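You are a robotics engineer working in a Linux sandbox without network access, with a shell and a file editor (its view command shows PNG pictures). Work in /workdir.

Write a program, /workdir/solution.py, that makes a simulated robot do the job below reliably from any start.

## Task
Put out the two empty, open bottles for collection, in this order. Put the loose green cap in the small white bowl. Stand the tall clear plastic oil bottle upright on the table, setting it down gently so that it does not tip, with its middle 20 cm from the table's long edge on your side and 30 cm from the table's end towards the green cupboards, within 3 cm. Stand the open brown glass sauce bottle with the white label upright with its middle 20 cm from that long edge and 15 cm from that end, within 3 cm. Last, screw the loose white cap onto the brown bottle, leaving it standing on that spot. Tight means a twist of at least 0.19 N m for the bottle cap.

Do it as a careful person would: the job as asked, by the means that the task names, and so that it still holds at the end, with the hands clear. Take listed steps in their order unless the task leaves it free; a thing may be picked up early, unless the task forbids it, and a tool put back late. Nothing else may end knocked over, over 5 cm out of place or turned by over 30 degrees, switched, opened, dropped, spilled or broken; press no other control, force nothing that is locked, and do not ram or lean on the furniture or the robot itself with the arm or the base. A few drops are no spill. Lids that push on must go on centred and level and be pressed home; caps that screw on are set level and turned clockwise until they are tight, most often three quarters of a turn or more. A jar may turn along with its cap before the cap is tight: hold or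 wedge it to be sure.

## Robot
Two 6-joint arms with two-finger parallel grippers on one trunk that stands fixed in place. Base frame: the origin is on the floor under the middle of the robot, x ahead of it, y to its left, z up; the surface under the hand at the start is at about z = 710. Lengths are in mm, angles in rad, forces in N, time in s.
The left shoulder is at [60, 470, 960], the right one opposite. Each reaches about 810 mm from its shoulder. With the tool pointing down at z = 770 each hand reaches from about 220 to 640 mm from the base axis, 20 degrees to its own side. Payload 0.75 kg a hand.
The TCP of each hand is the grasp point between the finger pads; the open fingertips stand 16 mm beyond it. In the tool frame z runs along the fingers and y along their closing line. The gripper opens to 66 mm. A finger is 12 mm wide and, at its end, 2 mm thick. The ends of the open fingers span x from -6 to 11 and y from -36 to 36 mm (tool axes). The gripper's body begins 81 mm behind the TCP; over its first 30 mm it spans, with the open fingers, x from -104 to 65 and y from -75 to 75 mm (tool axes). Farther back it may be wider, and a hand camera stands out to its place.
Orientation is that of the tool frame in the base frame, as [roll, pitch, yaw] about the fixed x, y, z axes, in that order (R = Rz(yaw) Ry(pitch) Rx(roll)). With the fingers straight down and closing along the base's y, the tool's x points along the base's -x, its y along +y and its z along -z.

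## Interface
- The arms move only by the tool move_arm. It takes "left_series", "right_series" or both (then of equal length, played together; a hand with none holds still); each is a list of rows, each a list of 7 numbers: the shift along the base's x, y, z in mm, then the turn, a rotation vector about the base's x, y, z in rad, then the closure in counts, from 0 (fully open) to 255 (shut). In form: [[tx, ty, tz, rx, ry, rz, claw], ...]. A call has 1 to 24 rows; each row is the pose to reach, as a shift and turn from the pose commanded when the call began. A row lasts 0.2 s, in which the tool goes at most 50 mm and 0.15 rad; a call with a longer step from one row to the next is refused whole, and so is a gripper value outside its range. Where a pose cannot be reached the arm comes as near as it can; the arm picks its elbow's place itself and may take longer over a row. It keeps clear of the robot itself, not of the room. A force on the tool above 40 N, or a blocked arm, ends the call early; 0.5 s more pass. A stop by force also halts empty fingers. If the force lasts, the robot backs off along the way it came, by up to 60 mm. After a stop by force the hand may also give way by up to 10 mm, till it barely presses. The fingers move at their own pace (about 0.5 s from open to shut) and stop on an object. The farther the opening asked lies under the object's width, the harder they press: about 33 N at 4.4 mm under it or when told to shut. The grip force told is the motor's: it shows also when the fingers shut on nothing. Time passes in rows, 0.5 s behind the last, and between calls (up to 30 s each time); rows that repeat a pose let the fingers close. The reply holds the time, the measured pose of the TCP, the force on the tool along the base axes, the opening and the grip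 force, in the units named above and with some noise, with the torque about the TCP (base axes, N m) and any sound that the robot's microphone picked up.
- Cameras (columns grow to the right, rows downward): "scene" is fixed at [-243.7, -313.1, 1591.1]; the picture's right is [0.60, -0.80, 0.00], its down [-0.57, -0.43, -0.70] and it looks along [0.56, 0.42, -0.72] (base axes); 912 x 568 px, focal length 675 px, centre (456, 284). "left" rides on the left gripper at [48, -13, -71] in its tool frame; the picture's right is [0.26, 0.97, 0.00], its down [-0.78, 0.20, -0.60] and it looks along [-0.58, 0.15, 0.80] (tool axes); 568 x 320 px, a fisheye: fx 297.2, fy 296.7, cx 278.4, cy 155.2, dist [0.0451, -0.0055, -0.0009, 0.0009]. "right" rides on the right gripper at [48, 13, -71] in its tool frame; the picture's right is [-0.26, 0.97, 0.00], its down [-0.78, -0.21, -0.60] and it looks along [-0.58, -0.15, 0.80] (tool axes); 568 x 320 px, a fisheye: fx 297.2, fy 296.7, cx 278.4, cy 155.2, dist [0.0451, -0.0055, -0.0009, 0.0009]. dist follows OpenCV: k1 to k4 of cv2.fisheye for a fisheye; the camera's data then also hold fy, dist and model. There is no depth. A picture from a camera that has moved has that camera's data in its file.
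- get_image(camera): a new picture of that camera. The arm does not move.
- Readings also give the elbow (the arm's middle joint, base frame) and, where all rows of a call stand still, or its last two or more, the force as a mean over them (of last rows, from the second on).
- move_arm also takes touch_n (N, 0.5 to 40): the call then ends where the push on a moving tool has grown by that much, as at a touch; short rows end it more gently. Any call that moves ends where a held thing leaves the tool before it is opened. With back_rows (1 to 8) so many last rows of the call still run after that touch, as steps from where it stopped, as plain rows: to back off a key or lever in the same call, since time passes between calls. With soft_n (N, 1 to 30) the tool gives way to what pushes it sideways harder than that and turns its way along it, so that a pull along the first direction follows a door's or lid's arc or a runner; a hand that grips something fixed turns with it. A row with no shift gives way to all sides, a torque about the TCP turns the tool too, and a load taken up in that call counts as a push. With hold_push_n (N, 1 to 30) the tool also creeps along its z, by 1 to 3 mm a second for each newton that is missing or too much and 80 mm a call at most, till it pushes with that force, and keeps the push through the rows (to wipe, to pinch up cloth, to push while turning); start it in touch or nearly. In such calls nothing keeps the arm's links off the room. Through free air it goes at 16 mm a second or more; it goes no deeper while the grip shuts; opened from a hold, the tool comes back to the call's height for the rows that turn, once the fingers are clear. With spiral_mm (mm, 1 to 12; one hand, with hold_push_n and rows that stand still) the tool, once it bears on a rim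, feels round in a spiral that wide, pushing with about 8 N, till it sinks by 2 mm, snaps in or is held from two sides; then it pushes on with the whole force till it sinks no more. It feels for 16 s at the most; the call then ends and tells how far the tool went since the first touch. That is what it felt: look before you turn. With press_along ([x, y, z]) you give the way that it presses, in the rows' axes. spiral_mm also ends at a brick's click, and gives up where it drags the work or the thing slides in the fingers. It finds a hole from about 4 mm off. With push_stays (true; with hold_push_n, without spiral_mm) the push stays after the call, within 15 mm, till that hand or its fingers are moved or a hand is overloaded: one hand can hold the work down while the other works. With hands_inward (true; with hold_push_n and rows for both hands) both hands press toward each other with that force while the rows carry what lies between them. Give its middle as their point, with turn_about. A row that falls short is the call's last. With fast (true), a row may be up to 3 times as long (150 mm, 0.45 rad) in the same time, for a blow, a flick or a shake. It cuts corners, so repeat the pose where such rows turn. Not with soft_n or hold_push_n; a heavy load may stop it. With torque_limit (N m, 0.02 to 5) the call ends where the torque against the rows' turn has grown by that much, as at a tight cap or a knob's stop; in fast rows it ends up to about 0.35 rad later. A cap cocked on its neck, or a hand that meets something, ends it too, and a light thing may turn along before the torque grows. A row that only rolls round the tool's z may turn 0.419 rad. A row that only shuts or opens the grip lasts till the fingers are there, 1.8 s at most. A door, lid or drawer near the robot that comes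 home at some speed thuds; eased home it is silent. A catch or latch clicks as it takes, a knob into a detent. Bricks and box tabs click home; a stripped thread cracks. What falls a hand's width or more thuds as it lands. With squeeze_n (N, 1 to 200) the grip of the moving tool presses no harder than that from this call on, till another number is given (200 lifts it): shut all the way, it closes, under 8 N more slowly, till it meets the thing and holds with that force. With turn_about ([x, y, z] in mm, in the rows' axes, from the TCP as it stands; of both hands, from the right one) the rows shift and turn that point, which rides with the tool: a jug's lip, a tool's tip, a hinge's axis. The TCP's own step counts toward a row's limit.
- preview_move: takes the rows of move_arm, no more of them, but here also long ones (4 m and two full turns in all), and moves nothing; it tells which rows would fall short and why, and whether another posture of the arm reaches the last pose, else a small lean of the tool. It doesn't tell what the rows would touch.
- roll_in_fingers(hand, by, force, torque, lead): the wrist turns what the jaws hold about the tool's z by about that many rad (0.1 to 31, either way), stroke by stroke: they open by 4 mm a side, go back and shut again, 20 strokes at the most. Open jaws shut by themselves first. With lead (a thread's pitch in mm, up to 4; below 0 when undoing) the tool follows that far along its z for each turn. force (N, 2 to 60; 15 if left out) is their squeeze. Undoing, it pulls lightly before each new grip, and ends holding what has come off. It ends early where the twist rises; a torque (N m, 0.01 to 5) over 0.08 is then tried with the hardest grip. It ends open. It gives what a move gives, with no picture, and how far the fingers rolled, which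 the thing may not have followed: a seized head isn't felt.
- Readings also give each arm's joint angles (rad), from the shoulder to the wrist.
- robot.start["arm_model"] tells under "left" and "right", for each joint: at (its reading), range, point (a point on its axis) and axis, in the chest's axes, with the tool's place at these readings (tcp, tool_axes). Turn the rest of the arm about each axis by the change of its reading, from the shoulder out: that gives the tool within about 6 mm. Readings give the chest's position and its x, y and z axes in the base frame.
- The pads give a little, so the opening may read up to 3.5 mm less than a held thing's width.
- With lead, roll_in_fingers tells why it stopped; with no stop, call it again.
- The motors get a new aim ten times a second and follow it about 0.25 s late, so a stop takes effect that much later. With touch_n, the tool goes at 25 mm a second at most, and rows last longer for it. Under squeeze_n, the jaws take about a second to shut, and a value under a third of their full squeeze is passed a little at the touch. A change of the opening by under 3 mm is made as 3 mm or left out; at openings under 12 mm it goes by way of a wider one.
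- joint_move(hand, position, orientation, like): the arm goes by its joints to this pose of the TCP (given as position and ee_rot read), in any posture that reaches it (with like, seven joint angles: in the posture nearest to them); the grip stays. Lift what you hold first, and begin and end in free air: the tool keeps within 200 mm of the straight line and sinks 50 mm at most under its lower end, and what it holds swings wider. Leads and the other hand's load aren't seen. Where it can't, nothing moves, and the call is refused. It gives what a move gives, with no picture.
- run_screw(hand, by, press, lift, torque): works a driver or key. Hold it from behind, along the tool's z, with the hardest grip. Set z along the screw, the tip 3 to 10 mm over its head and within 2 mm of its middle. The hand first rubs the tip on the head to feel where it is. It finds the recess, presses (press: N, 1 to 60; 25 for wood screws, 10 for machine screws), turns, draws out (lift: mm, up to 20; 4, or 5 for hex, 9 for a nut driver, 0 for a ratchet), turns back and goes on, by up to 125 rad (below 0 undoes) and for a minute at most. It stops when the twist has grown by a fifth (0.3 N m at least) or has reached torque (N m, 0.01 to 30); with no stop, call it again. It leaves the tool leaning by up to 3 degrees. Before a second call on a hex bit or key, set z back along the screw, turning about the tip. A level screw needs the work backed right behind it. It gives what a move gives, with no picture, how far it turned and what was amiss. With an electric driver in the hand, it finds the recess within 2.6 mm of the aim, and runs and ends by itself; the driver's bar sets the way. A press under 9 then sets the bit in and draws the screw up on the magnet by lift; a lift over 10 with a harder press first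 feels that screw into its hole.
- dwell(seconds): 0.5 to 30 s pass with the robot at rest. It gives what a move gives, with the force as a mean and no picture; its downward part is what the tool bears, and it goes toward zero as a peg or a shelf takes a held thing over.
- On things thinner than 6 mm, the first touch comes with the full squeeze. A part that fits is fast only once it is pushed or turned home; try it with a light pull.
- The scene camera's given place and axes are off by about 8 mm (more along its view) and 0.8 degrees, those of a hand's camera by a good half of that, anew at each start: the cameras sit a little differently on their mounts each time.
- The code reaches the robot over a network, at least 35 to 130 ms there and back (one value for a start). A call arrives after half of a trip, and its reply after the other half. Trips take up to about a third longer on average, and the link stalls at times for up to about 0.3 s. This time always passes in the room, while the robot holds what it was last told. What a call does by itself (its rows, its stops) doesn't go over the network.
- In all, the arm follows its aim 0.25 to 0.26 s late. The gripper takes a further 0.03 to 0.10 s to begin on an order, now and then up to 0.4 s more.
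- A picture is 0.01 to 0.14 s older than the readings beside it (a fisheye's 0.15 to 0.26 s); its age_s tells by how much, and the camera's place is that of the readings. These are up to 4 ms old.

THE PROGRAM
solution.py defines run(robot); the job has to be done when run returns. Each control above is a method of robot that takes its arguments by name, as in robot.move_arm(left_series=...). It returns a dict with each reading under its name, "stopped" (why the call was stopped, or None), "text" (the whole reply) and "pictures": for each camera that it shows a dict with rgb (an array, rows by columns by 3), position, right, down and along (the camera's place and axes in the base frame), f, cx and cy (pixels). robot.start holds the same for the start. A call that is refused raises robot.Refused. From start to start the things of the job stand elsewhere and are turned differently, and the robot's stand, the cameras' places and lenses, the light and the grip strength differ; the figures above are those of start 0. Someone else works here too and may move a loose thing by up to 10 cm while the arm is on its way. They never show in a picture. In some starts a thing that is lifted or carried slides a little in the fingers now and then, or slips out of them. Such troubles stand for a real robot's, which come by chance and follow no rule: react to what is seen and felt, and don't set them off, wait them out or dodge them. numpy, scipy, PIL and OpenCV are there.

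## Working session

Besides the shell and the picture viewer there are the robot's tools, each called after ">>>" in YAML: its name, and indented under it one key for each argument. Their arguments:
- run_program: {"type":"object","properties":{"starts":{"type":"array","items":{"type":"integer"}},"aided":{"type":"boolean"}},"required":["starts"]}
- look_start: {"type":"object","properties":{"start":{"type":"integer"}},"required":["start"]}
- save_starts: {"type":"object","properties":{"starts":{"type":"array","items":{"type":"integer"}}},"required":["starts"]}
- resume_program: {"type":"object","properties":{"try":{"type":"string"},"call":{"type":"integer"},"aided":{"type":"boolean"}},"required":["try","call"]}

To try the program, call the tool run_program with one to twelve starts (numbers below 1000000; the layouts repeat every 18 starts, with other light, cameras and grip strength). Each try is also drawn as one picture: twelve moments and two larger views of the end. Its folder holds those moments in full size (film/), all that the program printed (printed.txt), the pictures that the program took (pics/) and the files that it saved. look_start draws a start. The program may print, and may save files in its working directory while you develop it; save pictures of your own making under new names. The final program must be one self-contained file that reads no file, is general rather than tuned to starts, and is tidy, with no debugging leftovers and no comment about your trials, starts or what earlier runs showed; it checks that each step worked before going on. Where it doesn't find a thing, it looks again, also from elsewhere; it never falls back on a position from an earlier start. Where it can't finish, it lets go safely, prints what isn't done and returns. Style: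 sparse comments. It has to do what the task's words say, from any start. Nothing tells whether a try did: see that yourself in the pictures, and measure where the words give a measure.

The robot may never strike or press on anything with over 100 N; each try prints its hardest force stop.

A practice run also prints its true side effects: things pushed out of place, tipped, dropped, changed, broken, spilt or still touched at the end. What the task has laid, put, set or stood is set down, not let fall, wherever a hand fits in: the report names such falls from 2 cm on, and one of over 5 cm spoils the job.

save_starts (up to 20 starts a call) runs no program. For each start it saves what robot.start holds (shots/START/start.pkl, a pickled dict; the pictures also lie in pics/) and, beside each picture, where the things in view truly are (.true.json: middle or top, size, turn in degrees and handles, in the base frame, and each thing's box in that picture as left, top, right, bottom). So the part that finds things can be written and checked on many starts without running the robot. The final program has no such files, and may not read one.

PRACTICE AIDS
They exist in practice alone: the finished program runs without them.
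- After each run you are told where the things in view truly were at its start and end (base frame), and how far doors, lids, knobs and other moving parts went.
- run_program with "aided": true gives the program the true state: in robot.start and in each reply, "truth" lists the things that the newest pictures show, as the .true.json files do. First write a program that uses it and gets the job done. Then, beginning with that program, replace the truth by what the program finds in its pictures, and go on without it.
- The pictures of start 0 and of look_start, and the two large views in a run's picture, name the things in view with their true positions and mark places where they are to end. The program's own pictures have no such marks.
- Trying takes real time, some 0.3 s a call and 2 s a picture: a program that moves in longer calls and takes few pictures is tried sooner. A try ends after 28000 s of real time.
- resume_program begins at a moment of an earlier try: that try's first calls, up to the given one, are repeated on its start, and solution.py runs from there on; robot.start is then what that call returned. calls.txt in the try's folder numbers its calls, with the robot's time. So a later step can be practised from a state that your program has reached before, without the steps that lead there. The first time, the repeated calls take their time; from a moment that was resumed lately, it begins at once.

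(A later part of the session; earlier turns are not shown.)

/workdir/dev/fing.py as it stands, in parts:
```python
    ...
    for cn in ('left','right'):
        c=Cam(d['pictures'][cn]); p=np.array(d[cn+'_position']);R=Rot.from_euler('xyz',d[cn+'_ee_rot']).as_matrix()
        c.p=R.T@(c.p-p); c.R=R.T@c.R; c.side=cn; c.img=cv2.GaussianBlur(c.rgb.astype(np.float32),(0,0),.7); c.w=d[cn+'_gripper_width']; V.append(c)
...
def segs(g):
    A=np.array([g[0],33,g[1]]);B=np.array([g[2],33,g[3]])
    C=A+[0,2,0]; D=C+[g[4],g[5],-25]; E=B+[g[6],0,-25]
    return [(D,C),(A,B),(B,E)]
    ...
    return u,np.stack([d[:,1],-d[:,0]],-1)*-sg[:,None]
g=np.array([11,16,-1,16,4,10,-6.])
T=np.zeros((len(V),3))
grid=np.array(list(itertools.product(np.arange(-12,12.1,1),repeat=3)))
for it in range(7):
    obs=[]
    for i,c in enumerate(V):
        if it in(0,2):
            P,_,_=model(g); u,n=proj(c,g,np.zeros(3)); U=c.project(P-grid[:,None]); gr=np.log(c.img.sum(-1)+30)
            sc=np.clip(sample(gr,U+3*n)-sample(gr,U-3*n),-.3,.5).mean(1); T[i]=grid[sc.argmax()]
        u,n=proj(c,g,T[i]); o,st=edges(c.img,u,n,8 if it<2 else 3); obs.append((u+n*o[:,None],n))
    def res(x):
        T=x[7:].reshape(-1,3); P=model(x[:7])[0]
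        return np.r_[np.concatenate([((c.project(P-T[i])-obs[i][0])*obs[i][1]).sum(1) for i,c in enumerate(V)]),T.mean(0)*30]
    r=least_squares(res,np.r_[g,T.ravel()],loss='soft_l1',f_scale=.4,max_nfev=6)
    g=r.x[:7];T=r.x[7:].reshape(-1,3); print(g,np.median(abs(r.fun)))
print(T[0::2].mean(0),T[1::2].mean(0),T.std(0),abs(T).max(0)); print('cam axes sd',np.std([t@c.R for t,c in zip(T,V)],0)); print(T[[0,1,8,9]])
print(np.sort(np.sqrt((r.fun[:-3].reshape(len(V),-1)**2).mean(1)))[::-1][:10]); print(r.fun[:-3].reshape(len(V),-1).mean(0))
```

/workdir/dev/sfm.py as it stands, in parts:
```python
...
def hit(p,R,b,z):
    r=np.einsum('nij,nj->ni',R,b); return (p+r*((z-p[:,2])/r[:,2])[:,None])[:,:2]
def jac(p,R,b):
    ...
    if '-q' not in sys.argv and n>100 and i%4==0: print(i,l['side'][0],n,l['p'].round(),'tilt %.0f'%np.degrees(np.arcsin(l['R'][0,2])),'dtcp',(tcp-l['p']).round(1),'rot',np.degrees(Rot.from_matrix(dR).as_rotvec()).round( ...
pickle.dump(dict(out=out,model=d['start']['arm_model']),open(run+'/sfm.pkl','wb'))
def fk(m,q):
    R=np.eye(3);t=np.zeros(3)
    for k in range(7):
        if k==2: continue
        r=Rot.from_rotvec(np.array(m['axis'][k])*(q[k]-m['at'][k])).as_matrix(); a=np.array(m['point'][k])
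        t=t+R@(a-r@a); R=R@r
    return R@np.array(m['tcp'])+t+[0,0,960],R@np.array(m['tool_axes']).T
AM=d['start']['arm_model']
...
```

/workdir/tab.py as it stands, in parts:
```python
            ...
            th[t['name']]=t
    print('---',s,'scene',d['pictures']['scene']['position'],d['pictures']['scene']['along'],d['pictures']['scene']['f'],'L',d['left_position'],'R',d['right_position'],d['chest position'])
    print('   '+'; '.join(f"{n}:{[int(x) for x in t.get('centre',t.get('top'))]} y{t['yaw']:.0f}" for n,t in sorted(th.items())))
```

```bash
cd /workdir/dev; sed -i 's/D=C+\[g\[4\],g\[5\],-25\]; E=B+\[g\[6\],0,-25\]/D=C+[g[4],g[5],-25]; E=B+[g[6],0,-16]; C=C+[g[7],0,0]/; s/g=np.array(\[11,16,-1,16,4,10,-6.\])/g=np.array([8.4,16,-1.4,16,5.2,10.1,-3.,0])/; s/x\[7:\]/x[8:]/g; s/x\[:7\]/x[:8]/g; s/max_nfev=6/max_nfev=25/; s/range(7)/range(4)/; s/if it in(0,2)/if it==0/; s/8 if it<2 else 3/3/' fing.py; sed -i 's/T.mean(0)\*30\]/T.mean(0)*30,(x[5]-10)*3,(x[1]-16)*9,(x[3]-16)*9]/; s/r.fun\[:-3\]/r.fun[:-6]/g' fing.py; python3 fing.py
cat > p1_core.py <<'E'
"""Put out two empty bottles: green cap into the bowl, both bottles to their spots, white cap screwed on.

The hand cameras first survey the table; the same pictures calibrate both arms. Every later step
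looks again before it acts and checks its result. Lengths are in mm, angles in rad.
"""
import itertools

import cv2
import numpy as np
from scipy.spatial import cKDTree
from scipy.spatial.transform import Rotation

TABLE_Z = 710.0
UP = np.array([0.0, 0.0, 1.0])
FULL_OPENING = 66.0


class Trouble(Exception):
    """A step cannot be carried on."""


def turn(rotvec):
    return Rotation.from_rotvec(rotvec).as_matrix()


def rotvec(matrix):
    return Rotation.from_matrix(matrix).as_rotvec()


def unit(v):
    return v / (np.linalg.norm(v, axis=-1, keepdims=True) + 1e-12)


def tool_axes(heading=0.0, lean=0.0, roll=0.0):
    """Fingers down, then leant out towards the heading and rolled about their own axis."""
    return turn([0, 0, heading]) @ turn([0, -lean, 0]) @ np.diag([-1.0, 1.0, -1.0]) @ turn([0, 0, roll])


def robust_fit(residuals, x, scales, priors=0):
    """Gauss-Newton with a shrinking Cauchy scale; the last residuals are priors and keep their weight."""
    x = np.array(x, float)
    for scale in scales:
        r = residuals(x)
        jac = np.array([(residuals(x + 1e-3 * e) - r) / 1e-3 for e in np.eye(len(x))]).T
        w = 1 / (1 + (r / scale) ** 2)
        w[len(r) - priors:] = 1
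        x -= np.linalg.solve(jac.T @ (jac * w[:, None]) + 1e-6 * np.eye(len(x)), jac.T @ (w * r))
    return x


# ---------------------------------------------------------------- pictures

def sample(image, uv):
    uv = np.asarray(uv, np.float32)
    flat = uv.reshape(-1, uv.shape[-2], 2)
    out = cv2.remap(image, flat[..., 0], flat[..., 1], cv2.INTER_LINEAR, borderMode=cv2.BORDER_REPLICATE)
    return out.reshape(uv.shape[:-1] + image.shape[2:])


def edge_offsets(image, uv, normals, reach, falling=False):
    """Distance along each normal to the strongest edge, and that edge's strength."""
    steps = np.arange(-reach - 1, reach + 1.01, 0.25)
    profile = sample(image, uv[:, None] + normals[:, None] * steps[:, None])
    change = profile[:, :-8] - profile[:, 8:]
    change = change if falling else np.linalg.norm(change, axis=-1)
    peak = change.max(1, keepdims=True)
    near = abs(np.arange(change.shape[1]) - change.argmax(1)[:, None]) <= 6
    weight = np.clip(change - 0.7 * peak, 0, None) * near
    return (weight * steps[4:-4]).sum(1) / (weight.sum(1) + 1e-9), peak[:, 0]


class View:
    """A hand camera's picture, placed with the arm's calibration."""

    def __init__(self, hand, picture):
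        self.hand, self.q, self.opening = hand, hand.q, hand.opening
        self.rgb = np.asarray(picture["rgb"])
        self.smooth = cv2.GaussianBlur(self.rgb.astype(np.float32), (0, 0), 0.7)
        self.size = np.array(self.rgb.shape[1::-1])
        self.focal = np.array([picture["f"], picture.get("fy", picture["f"])])
        self.centre = np.array([picture["cx"], picture["cy"]])
        self.dist = np.array(picture["dist"])
        axes = turn(rotvec(np.array([picture["right"], picture["down"], picture["along"]]).T))
        if hand.mount is None:
            hand.mount = (hand.read_R.T @ (picture["position"] - hand.read_p), hand.read_R.T @ axes)
        self.read_R = axes @ hand.mount[1].T
        self.read_p = picture["position"] - self.read_R @ hand.mount[0]
        self.place()

    def place(self):
        self.tool_p, self.tool_R = self.hand.corrected(self.read_p, self.read_R, self.q)
        p, R = self.hand.camera_mount()
        self.p, self.R = self.tool_p + self.tool_R @ p, self.tool_R @ R

    def distort(self, angle):
        return angle * np.polyval([*self.dist[::-1], 1], angle * angle)

    def pixels(self, v):
        radius = np.hypot(v[..., 0], v[..., 1]) + 1e-9
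        angle = np.minimum(np.arctan2(radius, v[..., 2]), 1.5)
        return v[..., :2] * (self.distort(angle) / radius)[..., None] * self.focal + self.centre

    def project(self, points):
        return self.pixels((np.asarray(points) - self.p) @ self.R)

    def project_tool(self, points):
        p, R = self.hand.camera_mount()
        return self.pixels((np.asarray(points) - p) @ R)

    def bearings(self, uv):
        m = (np.asarray(uv, float) - self.centre) / self.focal
        radius = np.linalg.norm(m, axis=-1) + 1e-9
        angle = radius.copy()
        for _ in range(6):
            angle -= (self.distort(angle) - radius) / (1 + 3 * self.dist[0] * angle ** 2)
        return np.concatenate([m * (np.sin(angle) / radius)[..., None], np.cos(angle)[..., None]], -1)

    def rays(self, uv):
        return self.bearings(uv) @ self.R.T

    def on_plane(self, uv, z):
        ray = self.rays(uv)
        return self.p + ray * ((z - self.p[2]) / ray[..., 2])[..., None]

    def inside(self, uv, margin=2):
        return np.all((uv > margin) & (uv < self.size - 1 - margin), -1)

    def finger_mask(self):
        """Where the fingers are in the picture."""
        mask = np.zeros(self.rgb.shape[:2], np.uint8)
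        for side in (1, -1):
            corners = (FINGER_HULL + [0, self.opening / 2, 0]) * [1, side, 1]
            share = np.linspace(0, 1, 12)[:, None]
            outline = np.vstack([a + (b - a) * share for a, b in zip(corners, np.roll(corners, -1, 0))])
            cv2.fillPoly(mask, [self.project_tool(outline).round().astype(np.int32)], 1)
        return cv2.dilate(mask, np.ones((5, 5), np.uint8)) > 0


# A finger in the tool's axes, y counted from its pad: straight edges at the tip, and its whole outline.
FINGER_EDGES = np.array([[[13.6, 12.0, -9.0], [8.4, 2.0, 16.0]],
                         [[8.4, 0.0, 16.0], [-1.4, 0.0, 16.0]],
                         [[-1.4, 0.0, 16.0], [-4.7, 0.0, 0.0]]])
FINGER_HULL = np.array([[8.4, 0, 16], [-1.4, 0, 16], [-4.7, 0, 0], [-22, 0, -70], [0, 40, -70], [24, 45, -60],
                        [20, 24, -38], [8.4, 2, 16]], float)


# ---------------------------------------------------------------- arms

class Hand:
    """One arm. Poses are true ones: the readings corrected by the calibrated joint errors."""

    def __init__(self, robot, side):
        self.robot, self.side = robot, side
        model = robot.start["arm_model"][side]
        self.used = [k for k, axis in enumerate(model["axis"]) if any(axis)]
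        self.axes = unit(np.array(model["axis"])[self.used])
        chest = np.array(robot.start["chest position"])
        self.points = np.array(model["point"])[self.used] + chest
        self.zero = np.array(model["at"])[self.used]
        self.limits = np.array(model["range"])[self.used]
        self.home = (np.array(model["tcp"]) + chest, turn(rotvec(np.array(model["tool_axes"]).T)))
        self.shoulder = self.points[1]
        self.outward = np.sign(self.shoulder[1])
        self.joint_error, self.mount_error, self.mount = np.zeros(6), np.zeros(6), None
        self.claw = 0
        self.read(robot.start)

    def read(self, reply):
        side = self.side
        self.read_p = np.array(reply[f"{side}_position"])
        self.read_R = Rotation.from_euler("xyz", reply[f"{side}_ee_rot"]).as_matrix()
        self.q = np.array(reply[f"{side}_joint angles"])[self.used]
        self.opening = reply[f"{side}_gripper_width"]
        self.force = np.array(reply.get(f"{side}_mean force", reply[f"{side}_wrist_force"]))
        self.torque = np.array(reply[f"{side}_ft_torque"])
        self.p, self.R = self.corrected(self.read_p, self.read_R, self.q)
        return reply

    def forward(self, q, jacobian=False):
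        shift, R, axes, points = np.zeros(3), np.eye(3), [], []
        for axis, point, step in zip(self.axes, self.points, turn(self.axes * (q - self.zero)[:, None])):
            axes.append(R @ axis)
            points.append(R @ point + shift)
            shift, R = shift + R @ (point - step @ point), R @ step
        p = R @ self.home[0] + shift
        if jacobian:
            return np.vstack([np.cross(axes, p - np.array(points)).T, 200 * np.array(axes).T])
        return p, R @ self.home[1]

    def inverse(self, p, R, seed=None):
        """Joint readings that give this true pose, or None."""
        q = (self.q if seed is None else seed) + self.joint_error
        for _ in range(60):
            now_p, now_R = self.forward(q)
            miss = np.r_[p - now_p, 200 * rotvec(R @ now_R.T)]
            if np.linalg.norm(miss) < 0.02:
                return q - self.joint_error
            jac = self.forward(q, jacobian=True)
            step = np.linalg.solve(jac.T @ jac + 20 * np.eye(6), jac.T @ miss)
            q = np.clip(q + step / max(1, abs(step).max() / 0.25), *self.limits.T)
        return None

    def corrected(self, p, R, q):
        (p0, R0), (p1, R1) = self.forward(q), self.forward(q + self.joint_error)
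        return p + p1 - p0, R1 @ R0.T @ R

    def camera_mount(self):
        return self.mount[0] + self.mount_error[:3], turn(self.mount_error[3:]) @ self.mount[1]

    def play(self, rows, **options):
        rows = [[*map(float, row), self.claw] for row in rows]
        return self.read(self.robot.move_arm(**{f"{self.side}_series": rows}, **options))

    def shift(self, by, spin=(0, 0, 0), speed=160.0, rest=1, **options):
        """An eased straight move. Returns why it was stopped, or None."""
        whole = np.r_[by, spin]
        rows = max(np.linalg.norm(by) / (0.2 * speed), np.linalg.norm(spin) / (0.09 * min(1, speed / 100)))
        count = int(np.ceil(1.5 * rows)) or 1
        t = np.arange(1, count + 1) / count
        path = np.r_[t * t * (3 - 2 * t), np.ones(rest)]
        done = 0.0
        for part in np.array_split(path, int(np.ceil(len(path) / 24))):
            stopped = self.play((part - done)[:, None] * whole, **options)["stopped"]
            if stopped:
                return stopped
            done = part[-1]
        return None

    def move(self, p, R=None, **options):
        R = self.R if R is None else R
        q = self.inverse(p, R)
        if q is None:
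            raise Trouble(f"the {self.side} hand cannot reach {np.round(p)}")
        (p0, R0), (p1, R1) = self.forward(self.q), self.forward(q)
        drift_p, drift_R = self.forward(self.q + self.joint_error)
        by = p1 - p0 + drift_p - self.p
        return self.shift(by, rotvec(R1 @ R0.T @ drift_R @ self.R.T), **options)

    def settle(self, p, R, tolerance=1.5, tries=10):
        """Creep through the joints' friction until the hand is there."""
        for _ in range(tries):
            if np.linalg.norm(p - self.p) < tolerance and np.linalg.norm(rotvec(R @ self.R.T)) < 0.012 * tolerance:
                return True
            if self.move(p, R, speed=40, rest=0):
                break
        return False

    def grip(self, opening, **options):
        self.claw = int(round(255 * (1 - opening / FULL_OPENING)))
        self.play(np.zeros((3, 6)), **options)

    def look(self):
        return View(self, self.robot.get_image(camera=self.side)["pictures"][self.side])


# ---------------------------------------------------------------- calibration

def finger_points(view):
    """Points along the fingertips' edges, with the outward normals of their pictures."""
    share = np.linspace(0.15, 0.85, 8)[:, None]
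    points, normals = [], []
    for side, (a, b) in itertools.product((1, -1), FINGER_EDGES):
        along = (b - a) * [1, side, 1]
        line = (a + [0, view.opening / 2, 0]) * [1, side, 1] + along * share
        tangent = unit(view.project_tool(line + 0.01 * along) - view.project_tool(line))
        points.append(line)
        normals.append(tangent[:, ::-1] * [-side, side])
    return np.vstack(points), np.vstack(normals)


def find_fingers(views):
    """Place the camera on its hand by the fingertips, which stay put while the background changes."""
    view, hand = views[0], views[0].hand
    image = np.mean([v.smooth for v in views], 0)
    brightness = np.log(image.sum(-1) + 30)
    points, normals = finger_points(view)
    grid = np.array(list(itertools.product(np.arange(-14, 14.1), np.arange(-14, 14.1), np.arange(-24, 24.1, 1.5))))
    grid = grid @ hand.mount[1].T
    uv = view.project_tool(points - grid[:, None])
    contrast = sample(brightness, uv + 3 * normals) - sample(brightness, uv - 3 * normals)
    hand.mount_error[:3] += grid[np.clip(contrast, -0.3, 0.5).mean(1).argmax()]
    for reach in (4, 2):
        points, normals = finger_points(view)
        uv = view.project_tool(points)
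        seen = uv + normals * edge_offsets(image, uv, normals, reach)[0][:, None]
        hand.mount_error[:3] += robust_fit(lambda x: ((view.project_tool(points - x) - seen) * normals).sum(1),
                                           np.zeros(3), (2, 1, 0.5))
    return lambda: ((view.project_tool(points) - seen) * normals).sum(1)


def table_features(view):
    """SIFT features of the picture as seen from straight above the table."""
    origin, pitch = view.p[:2] - 480, 1.2
    x, y = np.meshgrid(np.arange(800) * pitch + origin[0], np.arange(800) * pitch + origin[1])
    uv = view.project(np.stack([x, y, np.full_like(x, TABLE_Z)], -1))
    usable = view.inside(uv) & (sample((~view.finger_mask()).astype(np.uint8), uv) > 0)
    grey = np.log(sample(view.smooth.sum(-1), uv) + 40) * usable
    mean = cv2.GaussianBlur(grey, (0, 0), 10) / (cv2.GaussianBlur(usable.astype(np.float32), (0, 0), 10) + 1e-4)
    image = (128 + 127 * np.tanh(8 * (grey - mean) * usable)).astype(np.uint8)
    sift = cv2.SIFT_create(1500, contrastThreshold=0.02, edgeThreshold=20)
    keys = sift.detect(image, cv2.erode(usable.astype(np.uint8), np.ones((13, 13), np.uint8)))
    keys = list({key.pt: key for key in keys}.values())
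    for key in keys:
        key.angle = 0
    keys, descriptors = sift.compute(image, keys)
    spots = np.array([key.pt for key in keys]).reshape(-1, 2) * pitch + origin
    return spots, descriptors, view.bearings(view.project(np.c_[spots, np.full(len(spots), TABLE_Z)]))


def match_views(views):
    features = [table_features(view) for view in views]
    matches = []
    for i, j in itertools.combinations(range(len(views)), 2):
        (a, a_looks, a_rays), (b, b_looks, b_rays) = features[i], features[j]
        if min(len(a), len(b)) < 20 or np.linalg.norm(views[i].p - views[j].p) < 20:
            continue
        near = (np.linalg.norm(a[:, None] - b, axis=-1) < 70).astype(np.uint8)
        pairs = np.array([(m[0].queryIdx, m[0].trainIdx) for m in cv2.BFMatcher().knnMatch(a_looks, b_looks, 2, near)
                          if len(m) == 2 and m[0].distance < 0.75 * m[1].distance])
        if len(pairs) < 12:
            continue
        _, agree = cv2.findHomography(a[pairs[:, 0]], b[pairs[:, 1]], cv2.RANSAC, 3.0)
        pairs = pairs[agree.ravel() > 0]
        if len(pairs) >= 10:
            matches += [(i, j, a_rays[m], b_rays[n]) for m, n in pairs[::1 + len(pairs) // 40]]
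    return [np.array(column) for column in zip(*matches)]


def calibrate(hands, views):
    """Fit joint errors and camera mounts so that all pictures agree. Returns the median misfit in pixels."""
    fingers = [find_fingers([v for v in views if v.hand is hand]) for hand in hands]
    for view in views:
        view.place()
    matches = match_views(views)
    if not matches:
        return np.inf
    first, second, first_rays, second_rays = matches
    spread = np.r_[np.radians([1.5, 0.5, 0.5, 3, 0.7, 3]), 5, 5, 6, np.radians([0.5, 0.5, 0.5])]

    def misfit(x):
        for hand, part in zip(hands, x.reshape(len(hands), -1) * spread):
            hand.joint_error, hand.mount_error = part[:6], part[6:]
        for view in views:
            view.place()
        places, axes = np.array([v.p for v in views]), np.array([v.R for v in views])
        a, b = np.einsum("nij,nj->ni", axes[first], first_rays), np.einsum("nij,nj->ni", axes[second], second_rays)
        base = places[second] - places[first]
        across = unit(np.cross(base, a + b))
        spot_a = places[first] + a * ((TABLE_Z - places[first, 2]) / a[:, 2])[:, None]
        spot_b = places[second] + b * ((TABLE_Z - places[second, 2]) / b[:, 2])[:, None]
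        middle = (spot_a + spot_b) / 2
        miss_a, miss_b = a - unit(middle - places[first]), b - unit(middle - places[second])
        # Things above the table still agree across the baseline, so the two parts are weighed apart.
        sideways = ((a - b) * across).sum(1)
        lengthways = (miss_a * np.cross(across, a)).sum(1) - (miss_b * np.cross(across, b)).sum(1)
        return np.concatenate([210 * sideways, 210 * lengthways, *[2 * finger() for finger in fingers], 2 * x])

    x = np.concatenate([np.r_[hand.joint_error, hand.mount_error] / spread for hand in hands])
    x = robust_fit(misfit, x, (8, 8, 4, 4, 2, 2, 1, 1, 0.7, 0.7, 0.7), priors=len(x))
    return np.median(abs(misfit(x)[:2 * len(first)]))
E
cat > devlog.py <<'E'


# ======== dev only
import pickle, time
np.set_printoptions(precision=1, suppress=True, linewidth=170)
DEV = dict(views=[], truth=None, f=None, robot=None, t=0)
def note(*a):
    if DEV['f'] is None: DEV['f'] = open('notes.txt', 'w')
    print('%6.1f' % DEV['t'], *a, file=DEV['f'], flush=True)
_look, _read = Hand.look, Hand.read
def _dev_look(self):
    r = self.robot.get_image(camera=self.side)
    pic = r['pictures'][self.side]
    DEV['views'].append(dict(side=self.side, pic=pic, q=self.q, opening=self.opening, truth=r.get('truth'), t=DEV['t'],
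                             je=self.joint_error.copy(), me=self.mount_error.copy(), n=self.robot._n))
    if r.get('truth'): DEV['truth'].update({t['name']: t for t in r['truth']})
    return View(self, pic)
def _dev_read(self, reply):
    DEV['t'] = reply['time']; DEV['reply'] = reply
    if DEV['truth'] is None: DEV['truth'] = {}
    if reply.get('truth'): DEV['truth'].update({t['name']: t for t in reply['truth']})
    if reply.get('stopped'): note('STOPPED', self.side, reply['stopped'])
    extra = [l for l in reply['text'].split('\n') if not l.startswith(('left_', 'right_', 'time', 'chest', 'left joints', 'right joints'))]
    if extra: note('TEXT', extra)
    return _read(self, reply)
Hand.look, Hand.read = _dev_look, _dev_read
def dump(robot):
    pickle.dump(dict(views=DEV['views'], start=dict(robot.start)), open('log.pkl', 'wb'))
def true(name): return np.array(DEV['truth'][name]['centre'])
E
cat > e2.py <<'E'
SURVEY = [(300, 80, 0.2, 0.0, 0), (330, 130, 0.0, -0.5, 0), (420, 170, 0.0, -0.4, -1.2), (400, 280, 0.0, -0.5, 0),
          (330, 270, 0.5, 0.0, 0), (350, 160, 0.3, 0.4, 0), (300, 200, 0.0, -0.2, 1.2), (260, 340, 0.0, -0.3, 0)]
def survey(hands):
    views = []
    for hand in hands: views.append(View(hand, hand.robot.start['pictures'][hand.side]))
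    views = []
    R_=hands[1]; R_.move(np.array([260, -400, 1080]), tool_axes())
    for hand in hands:
        s = hand.outward
        for x, y, heading, lean, roll in SURVEY:
            hand.move(np.array([x, s * y, 1045.]), tool_axes(-s * heading, lean, s * roll), rest=2)
            views.append(hand.look())
        hand.move(np.array([260, s*400, 1080]), tool_axes())
    return views
def run(robot):
    hands = L, R = Hand(robot, 'left'), Hand(robot, 'right')
    views = survey(hands)
    t=time.time()
    print('misfit', calibrate(hands, views), time.time()-t)
    for h in hands: print(np.degrees(h.joint_error), h.mount_error[:3], np.degrees(h.mount_error[3:]))
    dump(robot)
E
cat p1_core.py devlog.py e2.py > ../solution.py
```

```text
given [(array([ 47.76, -12.52, -69.91]), array([0.92, 0.69, 0.88])), (array([ 48.23,  12.53, -70.75]), array([0.84, 0.86, 0.15]))]
[ 28.06  15.59  -1.46  16.31 -14.38  10.4   -2.96 -19.52] 0.23813304193686635
[17.22 15.75 -1.47 16.15 -3.47 10.04 -2.94 -8.73] 0.33596934947569
[ 0.54 15.94 -1.46 16.25 13.13 10.07 -2.97  7.89] 0.29397594477862476
[ 20.09  12.83  -1.47  16.24  -6.04  12.23  -3.   -10.61] 0.2451105588879574
[ 1.44  0.03 -0.72] [-1.44 -0.13  0.72] [4.21 3.19 5.25] [12.25  8.62 13.36]
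cam axes sd [3.03 2.87 6.16]
[[-3.49  8.55 10.69]
 [-4.13  3.62  5.43]
 [-2.42  3.96  2.02]
 [-1.44  2.52 -0.11]]
[1.06 1.05 1.01 0.92 0.82 0.78 0.71 0.66 0.65 0.65]
[-0.08 -0.07 -0.06 -0.07 -0.13 -0.14 -0.09 -0.07  0.06 -0.02 -0.09 -0.14 -0.17 -0.18 -0.15 -0.08 -0.1  -0.06  0.04  0.07  0.16  0.23  0.28  0.35  0.01  0.04  0.05  0.06
  0.03  0.07  0.07  0.08  0.06 -0.02 -0.08 -0.12 -0.15 -0.14 -0.1  -0.03 -0.04  0.    0.03  0.08  0.14  0.16  0.24  0.28]
```

>>> run_program:
  starts: [0]
  aided: true

```text
start 0: the program ran to its end; ended at 71 s after 35 calls; force stops 0; side effects: none; picture: runs/006_start0/film.png
truly, at the start (base frame, mm): lid middle [330.0, 120.0, 719.0], turned -90.0 degrees; small bowl middle [426.0, 255.0, 732.0], turned -165.0 degrees; sunflower oil bottle middle [580.0, 40.0, 846.0], turned -90.0 degrees; arm mounting strip top [340.0, 400.0, 710.0], turned -90.0 degrees; fish sauce bottle middle [599.0, -207.0, 810.0], turned 111.0 degrees; bottle cap middle [340.0, -190.0, 722.0], turned -90.0 degrees; wooden mortar middle [610.0, 300.0, 794.0], turned 150.0 degrees; wooden pestle middle [630.0, 329.0, 850.0], turned -69.0 degrees
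truly, at the end (base frame, mm): lid middle [330.0, 120.0, 719.0], turned -90.0 degrees; small bowl middle [426.0, 255.0, 732.0], turned -165.0 degrees; sunflower oil bottle middle [580.0, 40.0, 846.0], turned -90.0 degrees; arm mounting strip top [340.0, 400.0, 710.0], turned -90.0 degrees; fish sauce bottle middle [599.0, -207.0, 810.0], turned 111.0 degrees; bottle cap middle [340.0, -190.0, 722.0], turned -90.0 degrees; wooden pestle middle [630.0, 329.0, 850.0], turned -69.0 degrees
misfit 0.6430473940397963 8.990400791168213
[-1.1 -0.2  0.3  3.6 -0.4 -2. ] [-3.4  7.3 10.8] [-0.8 -0.2 -0.2]
[ 0.8  0.2 -0.2 -1.8 -0.2 -3.4] [-3.6  4.   5.8] [ 0.2 -0.6  0.1]
```

```bash
cd /workdir/dev; sed -i 's/\[-4.7, 0.0, 0.0\]/[-4.4, 0.0, 0.0]/; s/\[-4.7, 0, 0\]/[-4.4, 0, 0]/' p1_core.py; cat > off.py <<'E'
import pickle,glob,os,sys
exec(open('/workdir/dev/p1_core.py').read())
for _p in ('p2_see.py',):
    if os.path.exists('/workdir/dev/'+_p): exec(open('/workdir/dev/'+_p).read())
np.set_printoptions(precision=1,suppress=True,linewidth=170)
class Fake: pass
def load(run,ncal=16,recal=False):
    d=pickle.load(open(f'/workdir/runs/{run}/log.pkl','rb')); rb=Fake(); rb.start=d['start']
    H={s:Hand(rb,s) for s in ('left','right')}
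    for s in H: View(H[s],rb.start['pictures'][s])
    V=[]
    for v in d['views']:
        h=H[v['side']]; h.q=v['q']; h.opening=v['opening']; w=View(h,v['pic']); w.truth={t['name']:t for t in v['truth'] or []}; w.t=v['t']; w.n=v['n']; V.append(w)
    cache=f'/workdir/runs/{run}/cal.pkl'
    last={v['side']:v for v in d['views']}
    if not recal and all(np.any(v['je']) for v in last.values()) and len(last)==2:
        for s in H: H[s].joint_error,H[s].mount_error=last[s]['je'],last[s]['me']
    elif os.path.exists(cache) and not recal:
        for s,(a,b) in pickle.load(open(cache,'rb')).items(): H[s].joint_error,H[s].mount_error=a,b
    else:
        print('misfit',calibrate(list(H.values()),V[:ncal])); pickle.dump({s:(h.joint_error,h.mount_error) for s,h in H.items()},open(cache,'wb'))
    for v in V: v.place()
    T={t['name']:np.array(t.get('centre',t.get('top'))) for t in d['start'].get('truth') or []}
    return H,V,T
def circle(c,r,z,n=40):
    a=np.linspace(0,2*np.pi,n); return np.c_[c[0]+r*np.cos(a),c[1]+r*np.sin(a),np.full(n,z)]
def draw(im,uv,col,k=1):
    cv2.polylines(im,[(((uv+.5)*k-.5)*16).astype(np.int32)],False,col,1,cv2.LINE_AA,4)
def tile(ims,cols,path='/tmp/a.png',k=1):
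    ims=list(ims)+[np.zeros_like(ims[0])]*(-len(ims)%cols)
    W=np.vstack([np.hstack(ims[i:i+cols]) for i in range(0,len(ims),cols)])
    cv2.imwrite(path,cv2.resize(W,None,fx=k,fy=k,interpolation=cv2.INTER_AREA)[...,::-1])
E
cat > v1.py <<'E'
from off import *
H,V,T=load('006_start0'); ims=[]
for v in V:
    im=v.rgb.copy()
    for n,cs in (('lid',[(18.5,18)]),('bottle cap',[(16,24)]),('small bowl',[(45,45)]),('sunflower oil bottle',[(15,273)]),('fish sauce bottle',[(14,200)])):
        for r,z in cs: draw(im,v.project(circle(T[n],r,710+z)),(255,0,255))
    draw(im,v.project(np.linspace([200,-250,710],[200,700,710],60)),(0,0,255));draw(im,v.project(np.linspace([200,-250,710],[1000,-250,710],60)),(0,0,255))
    cv2.drawContours(im,cv2.findContours(v.finger_mask().astype(np.uint8),cv2.RETR_LIST,cv2.CHAIN_APPROX_NONE)[0],-1,(0,255,0),1)
    ims.append(im)
tile(ims,4,k=.85)
E
python3 v1.py
```

```text
misfit 0.6434118534576616
```

View /tmp/a.png

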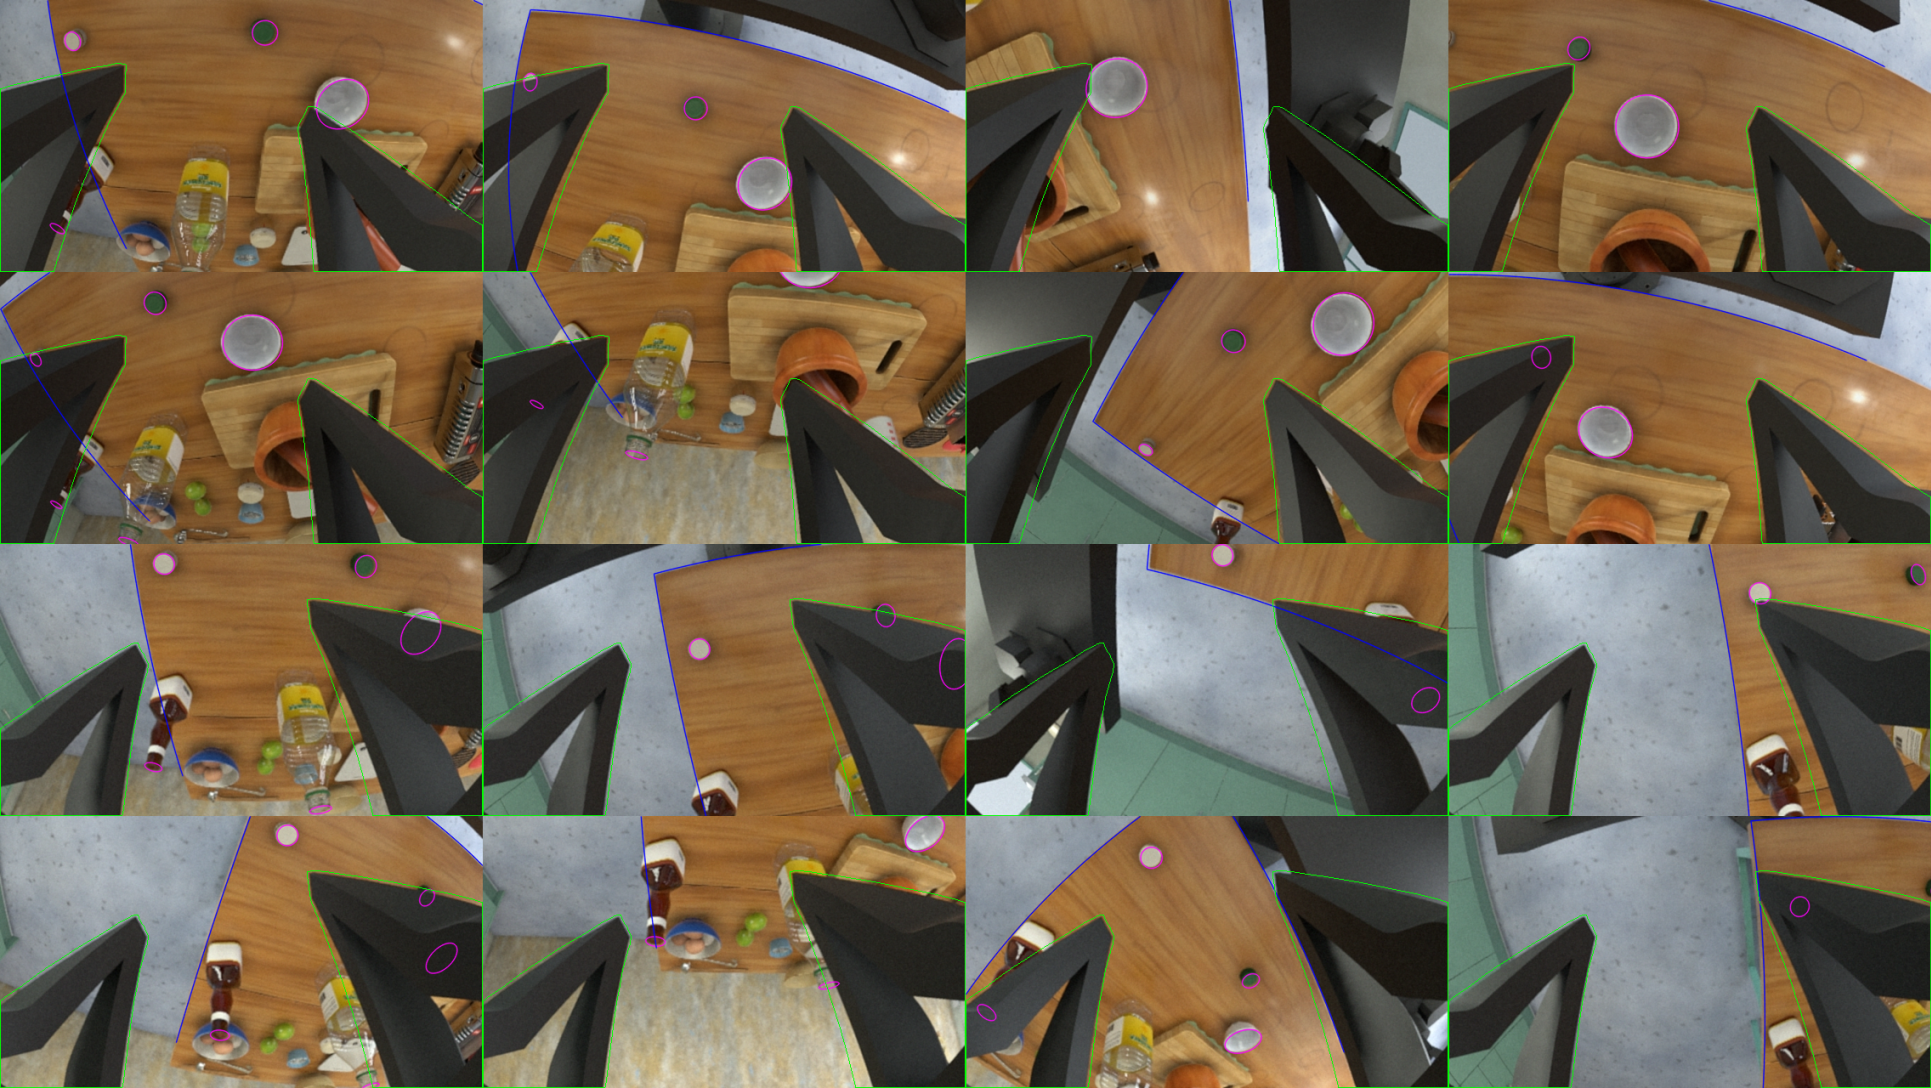

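```bash
cd /workdir/dev; sed -i 's/\[-22, 0, -70\]/[-17, 0, -70]/' p1_core.py; cat > e3.py <<'E'
SURVEY = {'left': [(300, 80, -0.2, 0.0, 0), (330, 130, 0.0, -0.5, 0), (420, 170, 0.0, -0.4, -0.7), (400, 300, 0.0, -0.5, 0),
          (330, 270, -0.5, 0.0, 0), (350, 160, -0.5, 0.4, 0), (300, 200, 0.0, -0.2, 1.2), (260, 340, 0.0, -0.3, 0)],
          'right': [(300, -80, 0.2, 0.0, 0), (330, -100, 0.0, -0.5, 0), (420, -170, 0.0, -0.4, -0.6), (360, -200, 0.3, -0.6, 0),
          (330, -270, 0.5, 0.0, 0), (350, -160, 0.4, 0.4, 0), (300, -200, 0.0, -0.2, -1.2), (280, -130, -0.5, -0.2, 0)]}
def park(h): h.move(np.array([h.p[0],h.p[1],1045.])) if h.p[2]<1000 else None; h.move(np.array([260, h.outward*400, 1080]), tool_axes())
def survey(hands):
    views = []
    park(hands[1])
    for hand in hands:
        for x, y, heading, lean, roll in SURVEY[hand.side]:
            hand.move(np.array([x, y, 1045.]), tool_axes(heading, lean, roll), rest=2)
            views.append(hand.look())
        park(hand)
    return views
def st(h,tag,p=None): note(tag,h.p,'' if p is None else h.p-p,'F',h.force,'T',(h.torque*100).round(),'w',h.opening)
def goto(h,p,R,tol=1.5,speed=160):
    h.move(p,R,speed=speed); n=h.robot._n; e=h.p-p; ok=h.settle(p,R,tol); note('settle',ok,h.robot._n-n,e,h.p-p)
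def bottle(h,name,goal,hg):
    b=true(name); d=b[:2]-h.shoulder[:2]; hd=np.arctan2(d[1],d[0]); u=np.r_[unit(d),0]
    g=np.r_[b[:2],TABLE_Z+hg]
    for lean in np.arange(.75,1.4,.05):
        R=tool_axes(hd,lean)
        if np.linalg.norm(g-200*R[:,2]-h.shoulder)<580: break
    note(name,'lean',lean)
    h.move(np.r_[(g-160*u)[:2],1045],R); h.look()
    h.move(g-160*u,R); h.look()
    goto(h,g-70*u,R,3); h.look()
    b=true(name); g=np.r_[b[:2],TABLE_Z+hg]-3*R[:,0]+2*R[:,2]
    goto(h,g-25*u,R,2,80); h.look()
    goto(h,g,R,1.5,50); h.look()
    h.grip(0); st(h,'grip',g); h.look(); note(DEV['truth'][name])
    z=h.p[2]
    goto(h,g+20*UP,R,3,50); h.look(); note(DEV['truth'][name])
    t=np.r_[goal+g[:2]-b[:2],g[2]]
    goto(h,t+20*UP,R,3,80); h.look(); note(DEV['truth'][name])
    for k in range(14):
        h.shift([0,0,-2.5],rest=0); st(h,'down',t)
    h.look(); note(DEV['truth'][name])
    h.shift([0,0,5]); st(h,'up',t)
    h.grip(45); st(h,'open',t); h.grip(66); h.look(); note(DEV['truth'][name])
    h.move(t-80*u+10*UP,R,speed=80); h.look(); note(DEV['truth'][name])
def run(robot):
    hands = L, R = Hand(robot, 'left'), Hand(robot, 'right')
    try:
        views = survey(hands)
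        print('misfit', calibrate(hands, views))
        for h in hands: h.read(DEV['reply']); print(np.degrees(h.joint_error), h.mount_error[:3], np.degrees(h.mount_error[3:]))
        corner=true('bottle cap')[:2]-[140,60]
        c=true('lid'); Rr=tool_axes(0,-.25)
        g=np.r_[c[:2],TABLE_Z+21]-3*Rr[:,0]
        L.move(np.r_[g[:2],1045],Rr)
        for dz in (120,50): goto(L,g+dz*UP,Rr,3); L.look()
        goto(L,g,Rr,1.5,50); L.look(); L.grip(0); st(L,'grip',g); L.look()
        L.move(g+100*UP,Rr); L.look(); note(DEV['truth']['lid'])
        b=true('small bowl'); t=np.r_[b[:2]+g[:2]-c[:2],g[2]]
        goto(L,t+100*UP,Rr,3); L.look(); goto(L,t+50*UP,Rr,2); L.look(); goto(L,t+20*UP,Rr,2,50)
        for k in range(9):
            L.shift([0,0,-2.5],rest=0); st(L,'down',t)
        L.look(); note(DEV['truth']['lid']); L.shift([0,0,5]); L.grip(44); st(L,'open',t); L.look()
        L.move(t+100*UP,Rr,speed=80); L.grip(66); L.look(); note(DEV['truth']['lid'])
        L.move(np.r_[L.p[:2],1045])
        bottle(L,'sunflower oil bottle',corner+[200,300],261); park(L)
        bottle(R,'fish sauce bottle',corner+[200,150],180)
        R.move(np.r_[R.p[:2],1000])
        c=true('bottle cap'); Rr=tool_axes(0.0,0)
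        g=np.r_[c[:2],TABLE_Z+24]-1*Rr[:,0]
        R.move(np.r_[g[:2],1000],Rr)
        for dz in (120,50): goto(R,g+dz*UP,Rr,3); R.look()
        goto(R,g,Rr,1.,50); R.look(); R.grip(0); st(R,'grip',g); R.look(); note(DEV['truth']['bottle cap'])
        R.move(np.r_[g[:2],990],Rr); R.look(); note(DEV['truth']['bottle cap'])
        b=true('fish sauce bottle'); t=np.r_[b[:2]+g[:2]-c[:2],g[2]+200]
        for dz in (50,25,8): goto(R,t+dz*UP,Rr,1,80); R.look(); note(DEV['truth']['bottle cap'],DEV['truth']['fish sauce bottle'])
        print('calls',robot._n)
    finally: dump(robot)
E
cat p1_core.py devlog.py e3.py > ../solution.py
```

```text
(no output)
```

>>> run_program:
  starts: [0]
  aided: true

```text
start 0: the program crashed; ended at 42 s after 24 calls; force stops 0; side effects: none; picture: runs/007_start0/film.png
truly, at the start (base frame, mm): lid middle [330.0, 120.0, 719.0], turned -90.0 degrees; small bowl middle [426.0, 255.0, 732.0], turned -165.0 degrees; sunflower oil bottle middle [580.0, 40.0, 846.0], turned -90.0 degrees; arm mounting strip top [340.0, 400.0, 710.0], turned -90.0 degrees; fish sauce bottle middle [599.0, -207.0, 810.0], turned 111.0 degrees; bottle cap middle [340.0, -190.0, 722.0], turned -90.0 degrees; wooden mortar middle [610.0, 300.0, 794.0], turned 150.0 degrees; wooden pestle middle [630.0, 329.0, 850.0], turned -69.0 degrees
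truly, at the end (base frame, mm): lid middle [330.0, 120.0, 719.0], turned -90.0 degrees; small bowl middle [426.0, 255.0, 732.0], turned -165.0 degrees; sunflower oil bottle middle [580.0, 40.0, 846.0], turned -90.0 degrees; arm mounting strip top [340.0, 400.0, 710.0], turned -90.0 degrees; fish sauce bottle middle [599.0, -207.0, 810.0], turned 111.0 degrees; bottle cap middle [340.0, -190.0, 722.0], turned -90.0 degrees; wooden pestle middle [630.0, 329.0, 850.0], turned -69.0 degrees
Traceback (most recent call last):
  File "solution.py", line 434, in run
    views = survey(hands)
  File "solution.py", line 400, in survey
    hand.move(np.array([x, y, 1045.]), tool_axes(heading, lean, roll), rest=2)
    ~~~~~~~~~^^^^^^^^^^^^^^^^^^^^^^^^^^^^^^^^^^^^^^^^^^^^^^^^^^^^^^^^^^^^^^^^^
  File "solution.py", line 233, in move
    raise Trouble(f"the {self.side} hand cannot reach {np.round(p)}")
<run_path>.Trouble: the right hand cannot reach [ 360. -200. 1045.]
```

```bash
cd /workdir/dev; cat > cov.py <<'E'
from off import *
H,V,T=load('006_start0')
SURVEY = {'left': [(300, 80, -0.2, 0.0, 0), (330, 130, 0.0, -0.45, 0), (420, 200, 0.0, -0.35, -0.6), (380, 330, 0.0, -0.35, 0),
          (330, 270, -0.5, 0.0, 0), (350, 160, -0.5, 0.45, 0), (300, 200, 0.0, -0.2, 1.2), (260, 340, 0.0, -0.25, 0)],
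          'right': [(300, -80, 0.2, 0.0, 0), (330, -100, 0.0, -0.45, 0), (420, -170, 0.0, -0.35, -0.6), (370, -230, 0.0, -0.4, 0),
          (330, -270, 0.5, 0.0, 0), (350, -160, 0.3, 0.45, 0), (300, -200, 0.0, -0.2, -1.2), (280, -130, -0.5, -0.1, 0)]}
x,y=np.meshgrid(np.arange(200,760,50),np.arange(500,-400,-50),indexing='ij')
for z in (720,870,960):
  cnt=np.zeros(x.shape,int)
  for s in H:
    h=H[s]; v=[w for w in V if w.hand is h][0]; fm=v.finger_mask().astype(np.uint8)
    for (px,py,a,b,c) in SURVEY[s]:
        p=np.array([px,py,1045.]);R=tool_axes(a,b,c); q=h.inverse(p,R,h.zero)
        if z==720: print(s,px,py,None if q is None else (np.minimum(q-h.limits[:,0],h.limits[:,1]-q).min().round(2),np.linalg.norm(p-200*R[:,2]-h.shoulder).round()))
        uv=v.project_tool((np.stack([x,y,np.full_like(x,z)],-1)-p)@R); cnt+=v.inside(uv,12)&(sample(fm,uv)==0)
  print(z); print(cnt[::-1][::1 if z==720 else 2])
E
python3 cov.py
```

```text
left 300 80 (np.float64(0.54), np.float64(539.0))
left 330 130 (np.float64(0.21), np.float64(560.0))
left 420 200 (np.float64(0.16), np.float64(575.0))
left 380 330 (np.float64(0.33), np.float64(495.0))
left 330 270 (np.float64(0.69), np.float64(441.0))
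left 350 160 (np.float64(1.16), np.float64(434.0))
left 300 200 (np.float64(0.52), np.float64(480.0))
left 260 340 (np.float64(0.49), np.float64(396.0))
right 300 -80 (np.float64(0.55), np.float64(539.0))
right 330 -100 (np.float64(0.16), np.float64(578.0))
right 420 -170 (np.float64(0.1), np.float64(590.0))
right 370 -230 (np.float64(0.27), np.float64(529.0))
right 330 -270 (np.float64(0.69), np.float64(440.0))
right 350 -160 (np.float64(1.1), np.float64(440.0))
right 300 -200 (np.float64(0.52), np.float64(479.0))
right 280 -130 (np.float64(0.62), np.float64(496.0))
720
[[ 3  3  3  4  8  8  8  9  9  9  7  7  8  9  9  9  6  5]
 [ 4  4  4  5  7  9  8  8  8  9  7  8 10  9 10  9  6  5]
 [ 6  5  5  6  8 10 10  9  8 10 10  9 11 10 11  7  7  4]
 [ 7  6  7  8  9  9 10 10  8  9 10 11 10 10  8  8  8  7]
 [ 7  9  9  9  9  9 11  9  9  9 12 11  9 10 10  9  8  9]
 [ 6  7  8  9  9  8  8  5  7  9  9  8  8  8  9  9  8  8]
 [ 5  6  6  7  8  8  8  5  7  7  9  6  6  8  9  9  9  9]
 [ 6  6  7  7  9  9  9  9  8  6  8  7  7  9  9  9 10  8]
 [ 5  6  5  6  7 10  9  8  8 10  9 11 10 10 10  8  5  4]
 [ 5  6  6  7  8  6  6  6  8  8  7  8  7  7  6  4  6  5]
 [ 5  4  3  3  5  4  5  7  7  7  5  5  5  5  4  3  4  4]
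 [ 3  3  4  4  2  2  2  4  1  1  1  2  2  2  3  3  3  3]]
870
[[ 1  1  1  1  1  2  2  5  6  6  6  6  6  6  6  6  5  3]
 [ 0  1  1  1  3  5  3  3  4  5  6  6  7  7  8  4  3  1]
 [ 4  3  3  3  6  6  6  3  3  7  9 10  6  5  6  6  4  5]
 [ 3  5  5  7  7  8  7  7  8  8  6  8  7  8  8  8  6  4]
 [ 2  3  5  5  6  7  7  7  6  4  4  8  9  9  7  6  5  4]
 [ 3  3  3  4  3  2  2  4  3  3  3  3  3  4  3  3  2  2]]
960
[[1 1 0 0 0 0 0 1 2 2 2 2 2 2 2 2 2 1]
 [0 1 1 0 0 0 0 1 1 2 2 2 2 2 3 2 1 1]
 [1 0 0 1 2 2 3 3 3 4 4 7 6 4 5 1 1 0]
 [0 1 4 2 4 5 3 4 5 3 2 4 5 6 5 6 4 2]
 [1 2 4 4 5 5 4 2 4 5 5 7 5 4 4 5 3 3]
 [2 2 2 3 3 3 3 1 1 1 1 1 1 2 4 2 1 0]]
```

```bash
cd /workdir/dev; python3 - <<'E'
s=open('e3.py').read()
i=s.index('def park')
s="""SURVEY = {'left': [(300, 80, -0.2, 0.0, 0), (330, 130, 0.0, -0.45, 0), (420, 200, 0.0, -0.35, -0.6), (380, 330, 0.0, -0.35, 0),
          (330, 270, -0.5, 0.0, 0), (350, 160, -0.3, 0.5, 0), (300, 200, 0.0, -0.2, 1.2), (260, 340, 0.0, -0.25, 0)],
          'right': [(300, -80, 0.2, 0.0, 0), (330, -110, 0.0, -0.45, 0), (410, -180, 0.0, -0.33, -0.6), (370, -230, 0.0, -0.4, 0),
          (330, -270, 0.4, 0.1, 0), (350, -160, 0.3, 0.5, 0), (300, -200, 0.0, -0.2, -1.2), (280, -130, -0.3, 0.1, 0)]}
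"""+s[i:]
open('e3.py','w').write(s)
E
cat p1_core.py devlog.py e3.py > ../solution.py
```

```text
(no output)
```

>>> run_program:
  starts: [0]
  aided: true

```text
start 0: the program ran to its end; ended at 256 s after 212 calls; force stops 1, the hardest at 40 N; side effects: sauce/cap is still touched; picture: runs/008_start0/film.png
truly, at the start (base frame, mm): lid middle [330.0, 120.0, 719.0], turned -90.0 degrees; small bowl middle [426.0, 255.0, 732.0], turned -165.0 degrees; sunflower oil bottle middle [580.0, 40.0, 846.0], turned -90.0 degrees; arm mounting strip top [340.0, 400.0, 710.0], turned -90.0 degrees; fish sauce bottle middle [599.0, -207.0, 810.0], turned 111.0 degrees; bottle cap middle [340.0, -190.0, 722.0], turned -90.0 degrees; wooden mortar middle [610.0, 300.0, 794.0], turned 150.0 degrees; wooden pestle middle [630.0, 329.0, 850.0], turned -69.0 degrees
truly, at the end (base frame, mm): lid middle [427.0, 253.0, 726.0], turned -112.0 degrees; small bowl middle [427.0, 254.0, 732.0], turned -165.0 degrees; sunflower oil bottle middle [407.0, 45.0, 846.0], turned -90.0 degrees; arm mounting strip top [340.0, 400.0, 710.0], turned -90.0 degrees; fish sauce bottle middle [405.0, -94.0, 810.0], turned 111.0 degrees; bottle cap middle [406.0, -92.0, 930.0], turned -107.0 degrees
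truly, parts that move: dial turns from 0 (shut) to 355 (open) degrees: 0 at the start, 0 to 0 on the way, 0 at the end; kitchen scale tare button slides from 0 (shut) to 2 (open) mm: -0 at the start, -0 to -0 on the way, -0 at the end; gas knob turns from 0 (shut) to 100 (open) degrees: 0 at the start, 0 to 0 on the way, 0 at the end
misfit 0.6779544277707357
[-1.2 -0.2  0.4  3.6 -0.6 -2.1] [-3.5  7.6 10.6] [-0.7 -0.1 -0.2]
[ 0.6  0.4 -0.3 -1.8 -0.  -3.6] [-3.2  4.6  5.8] [ 0.3 -0.6  0.1]
calls 213
```

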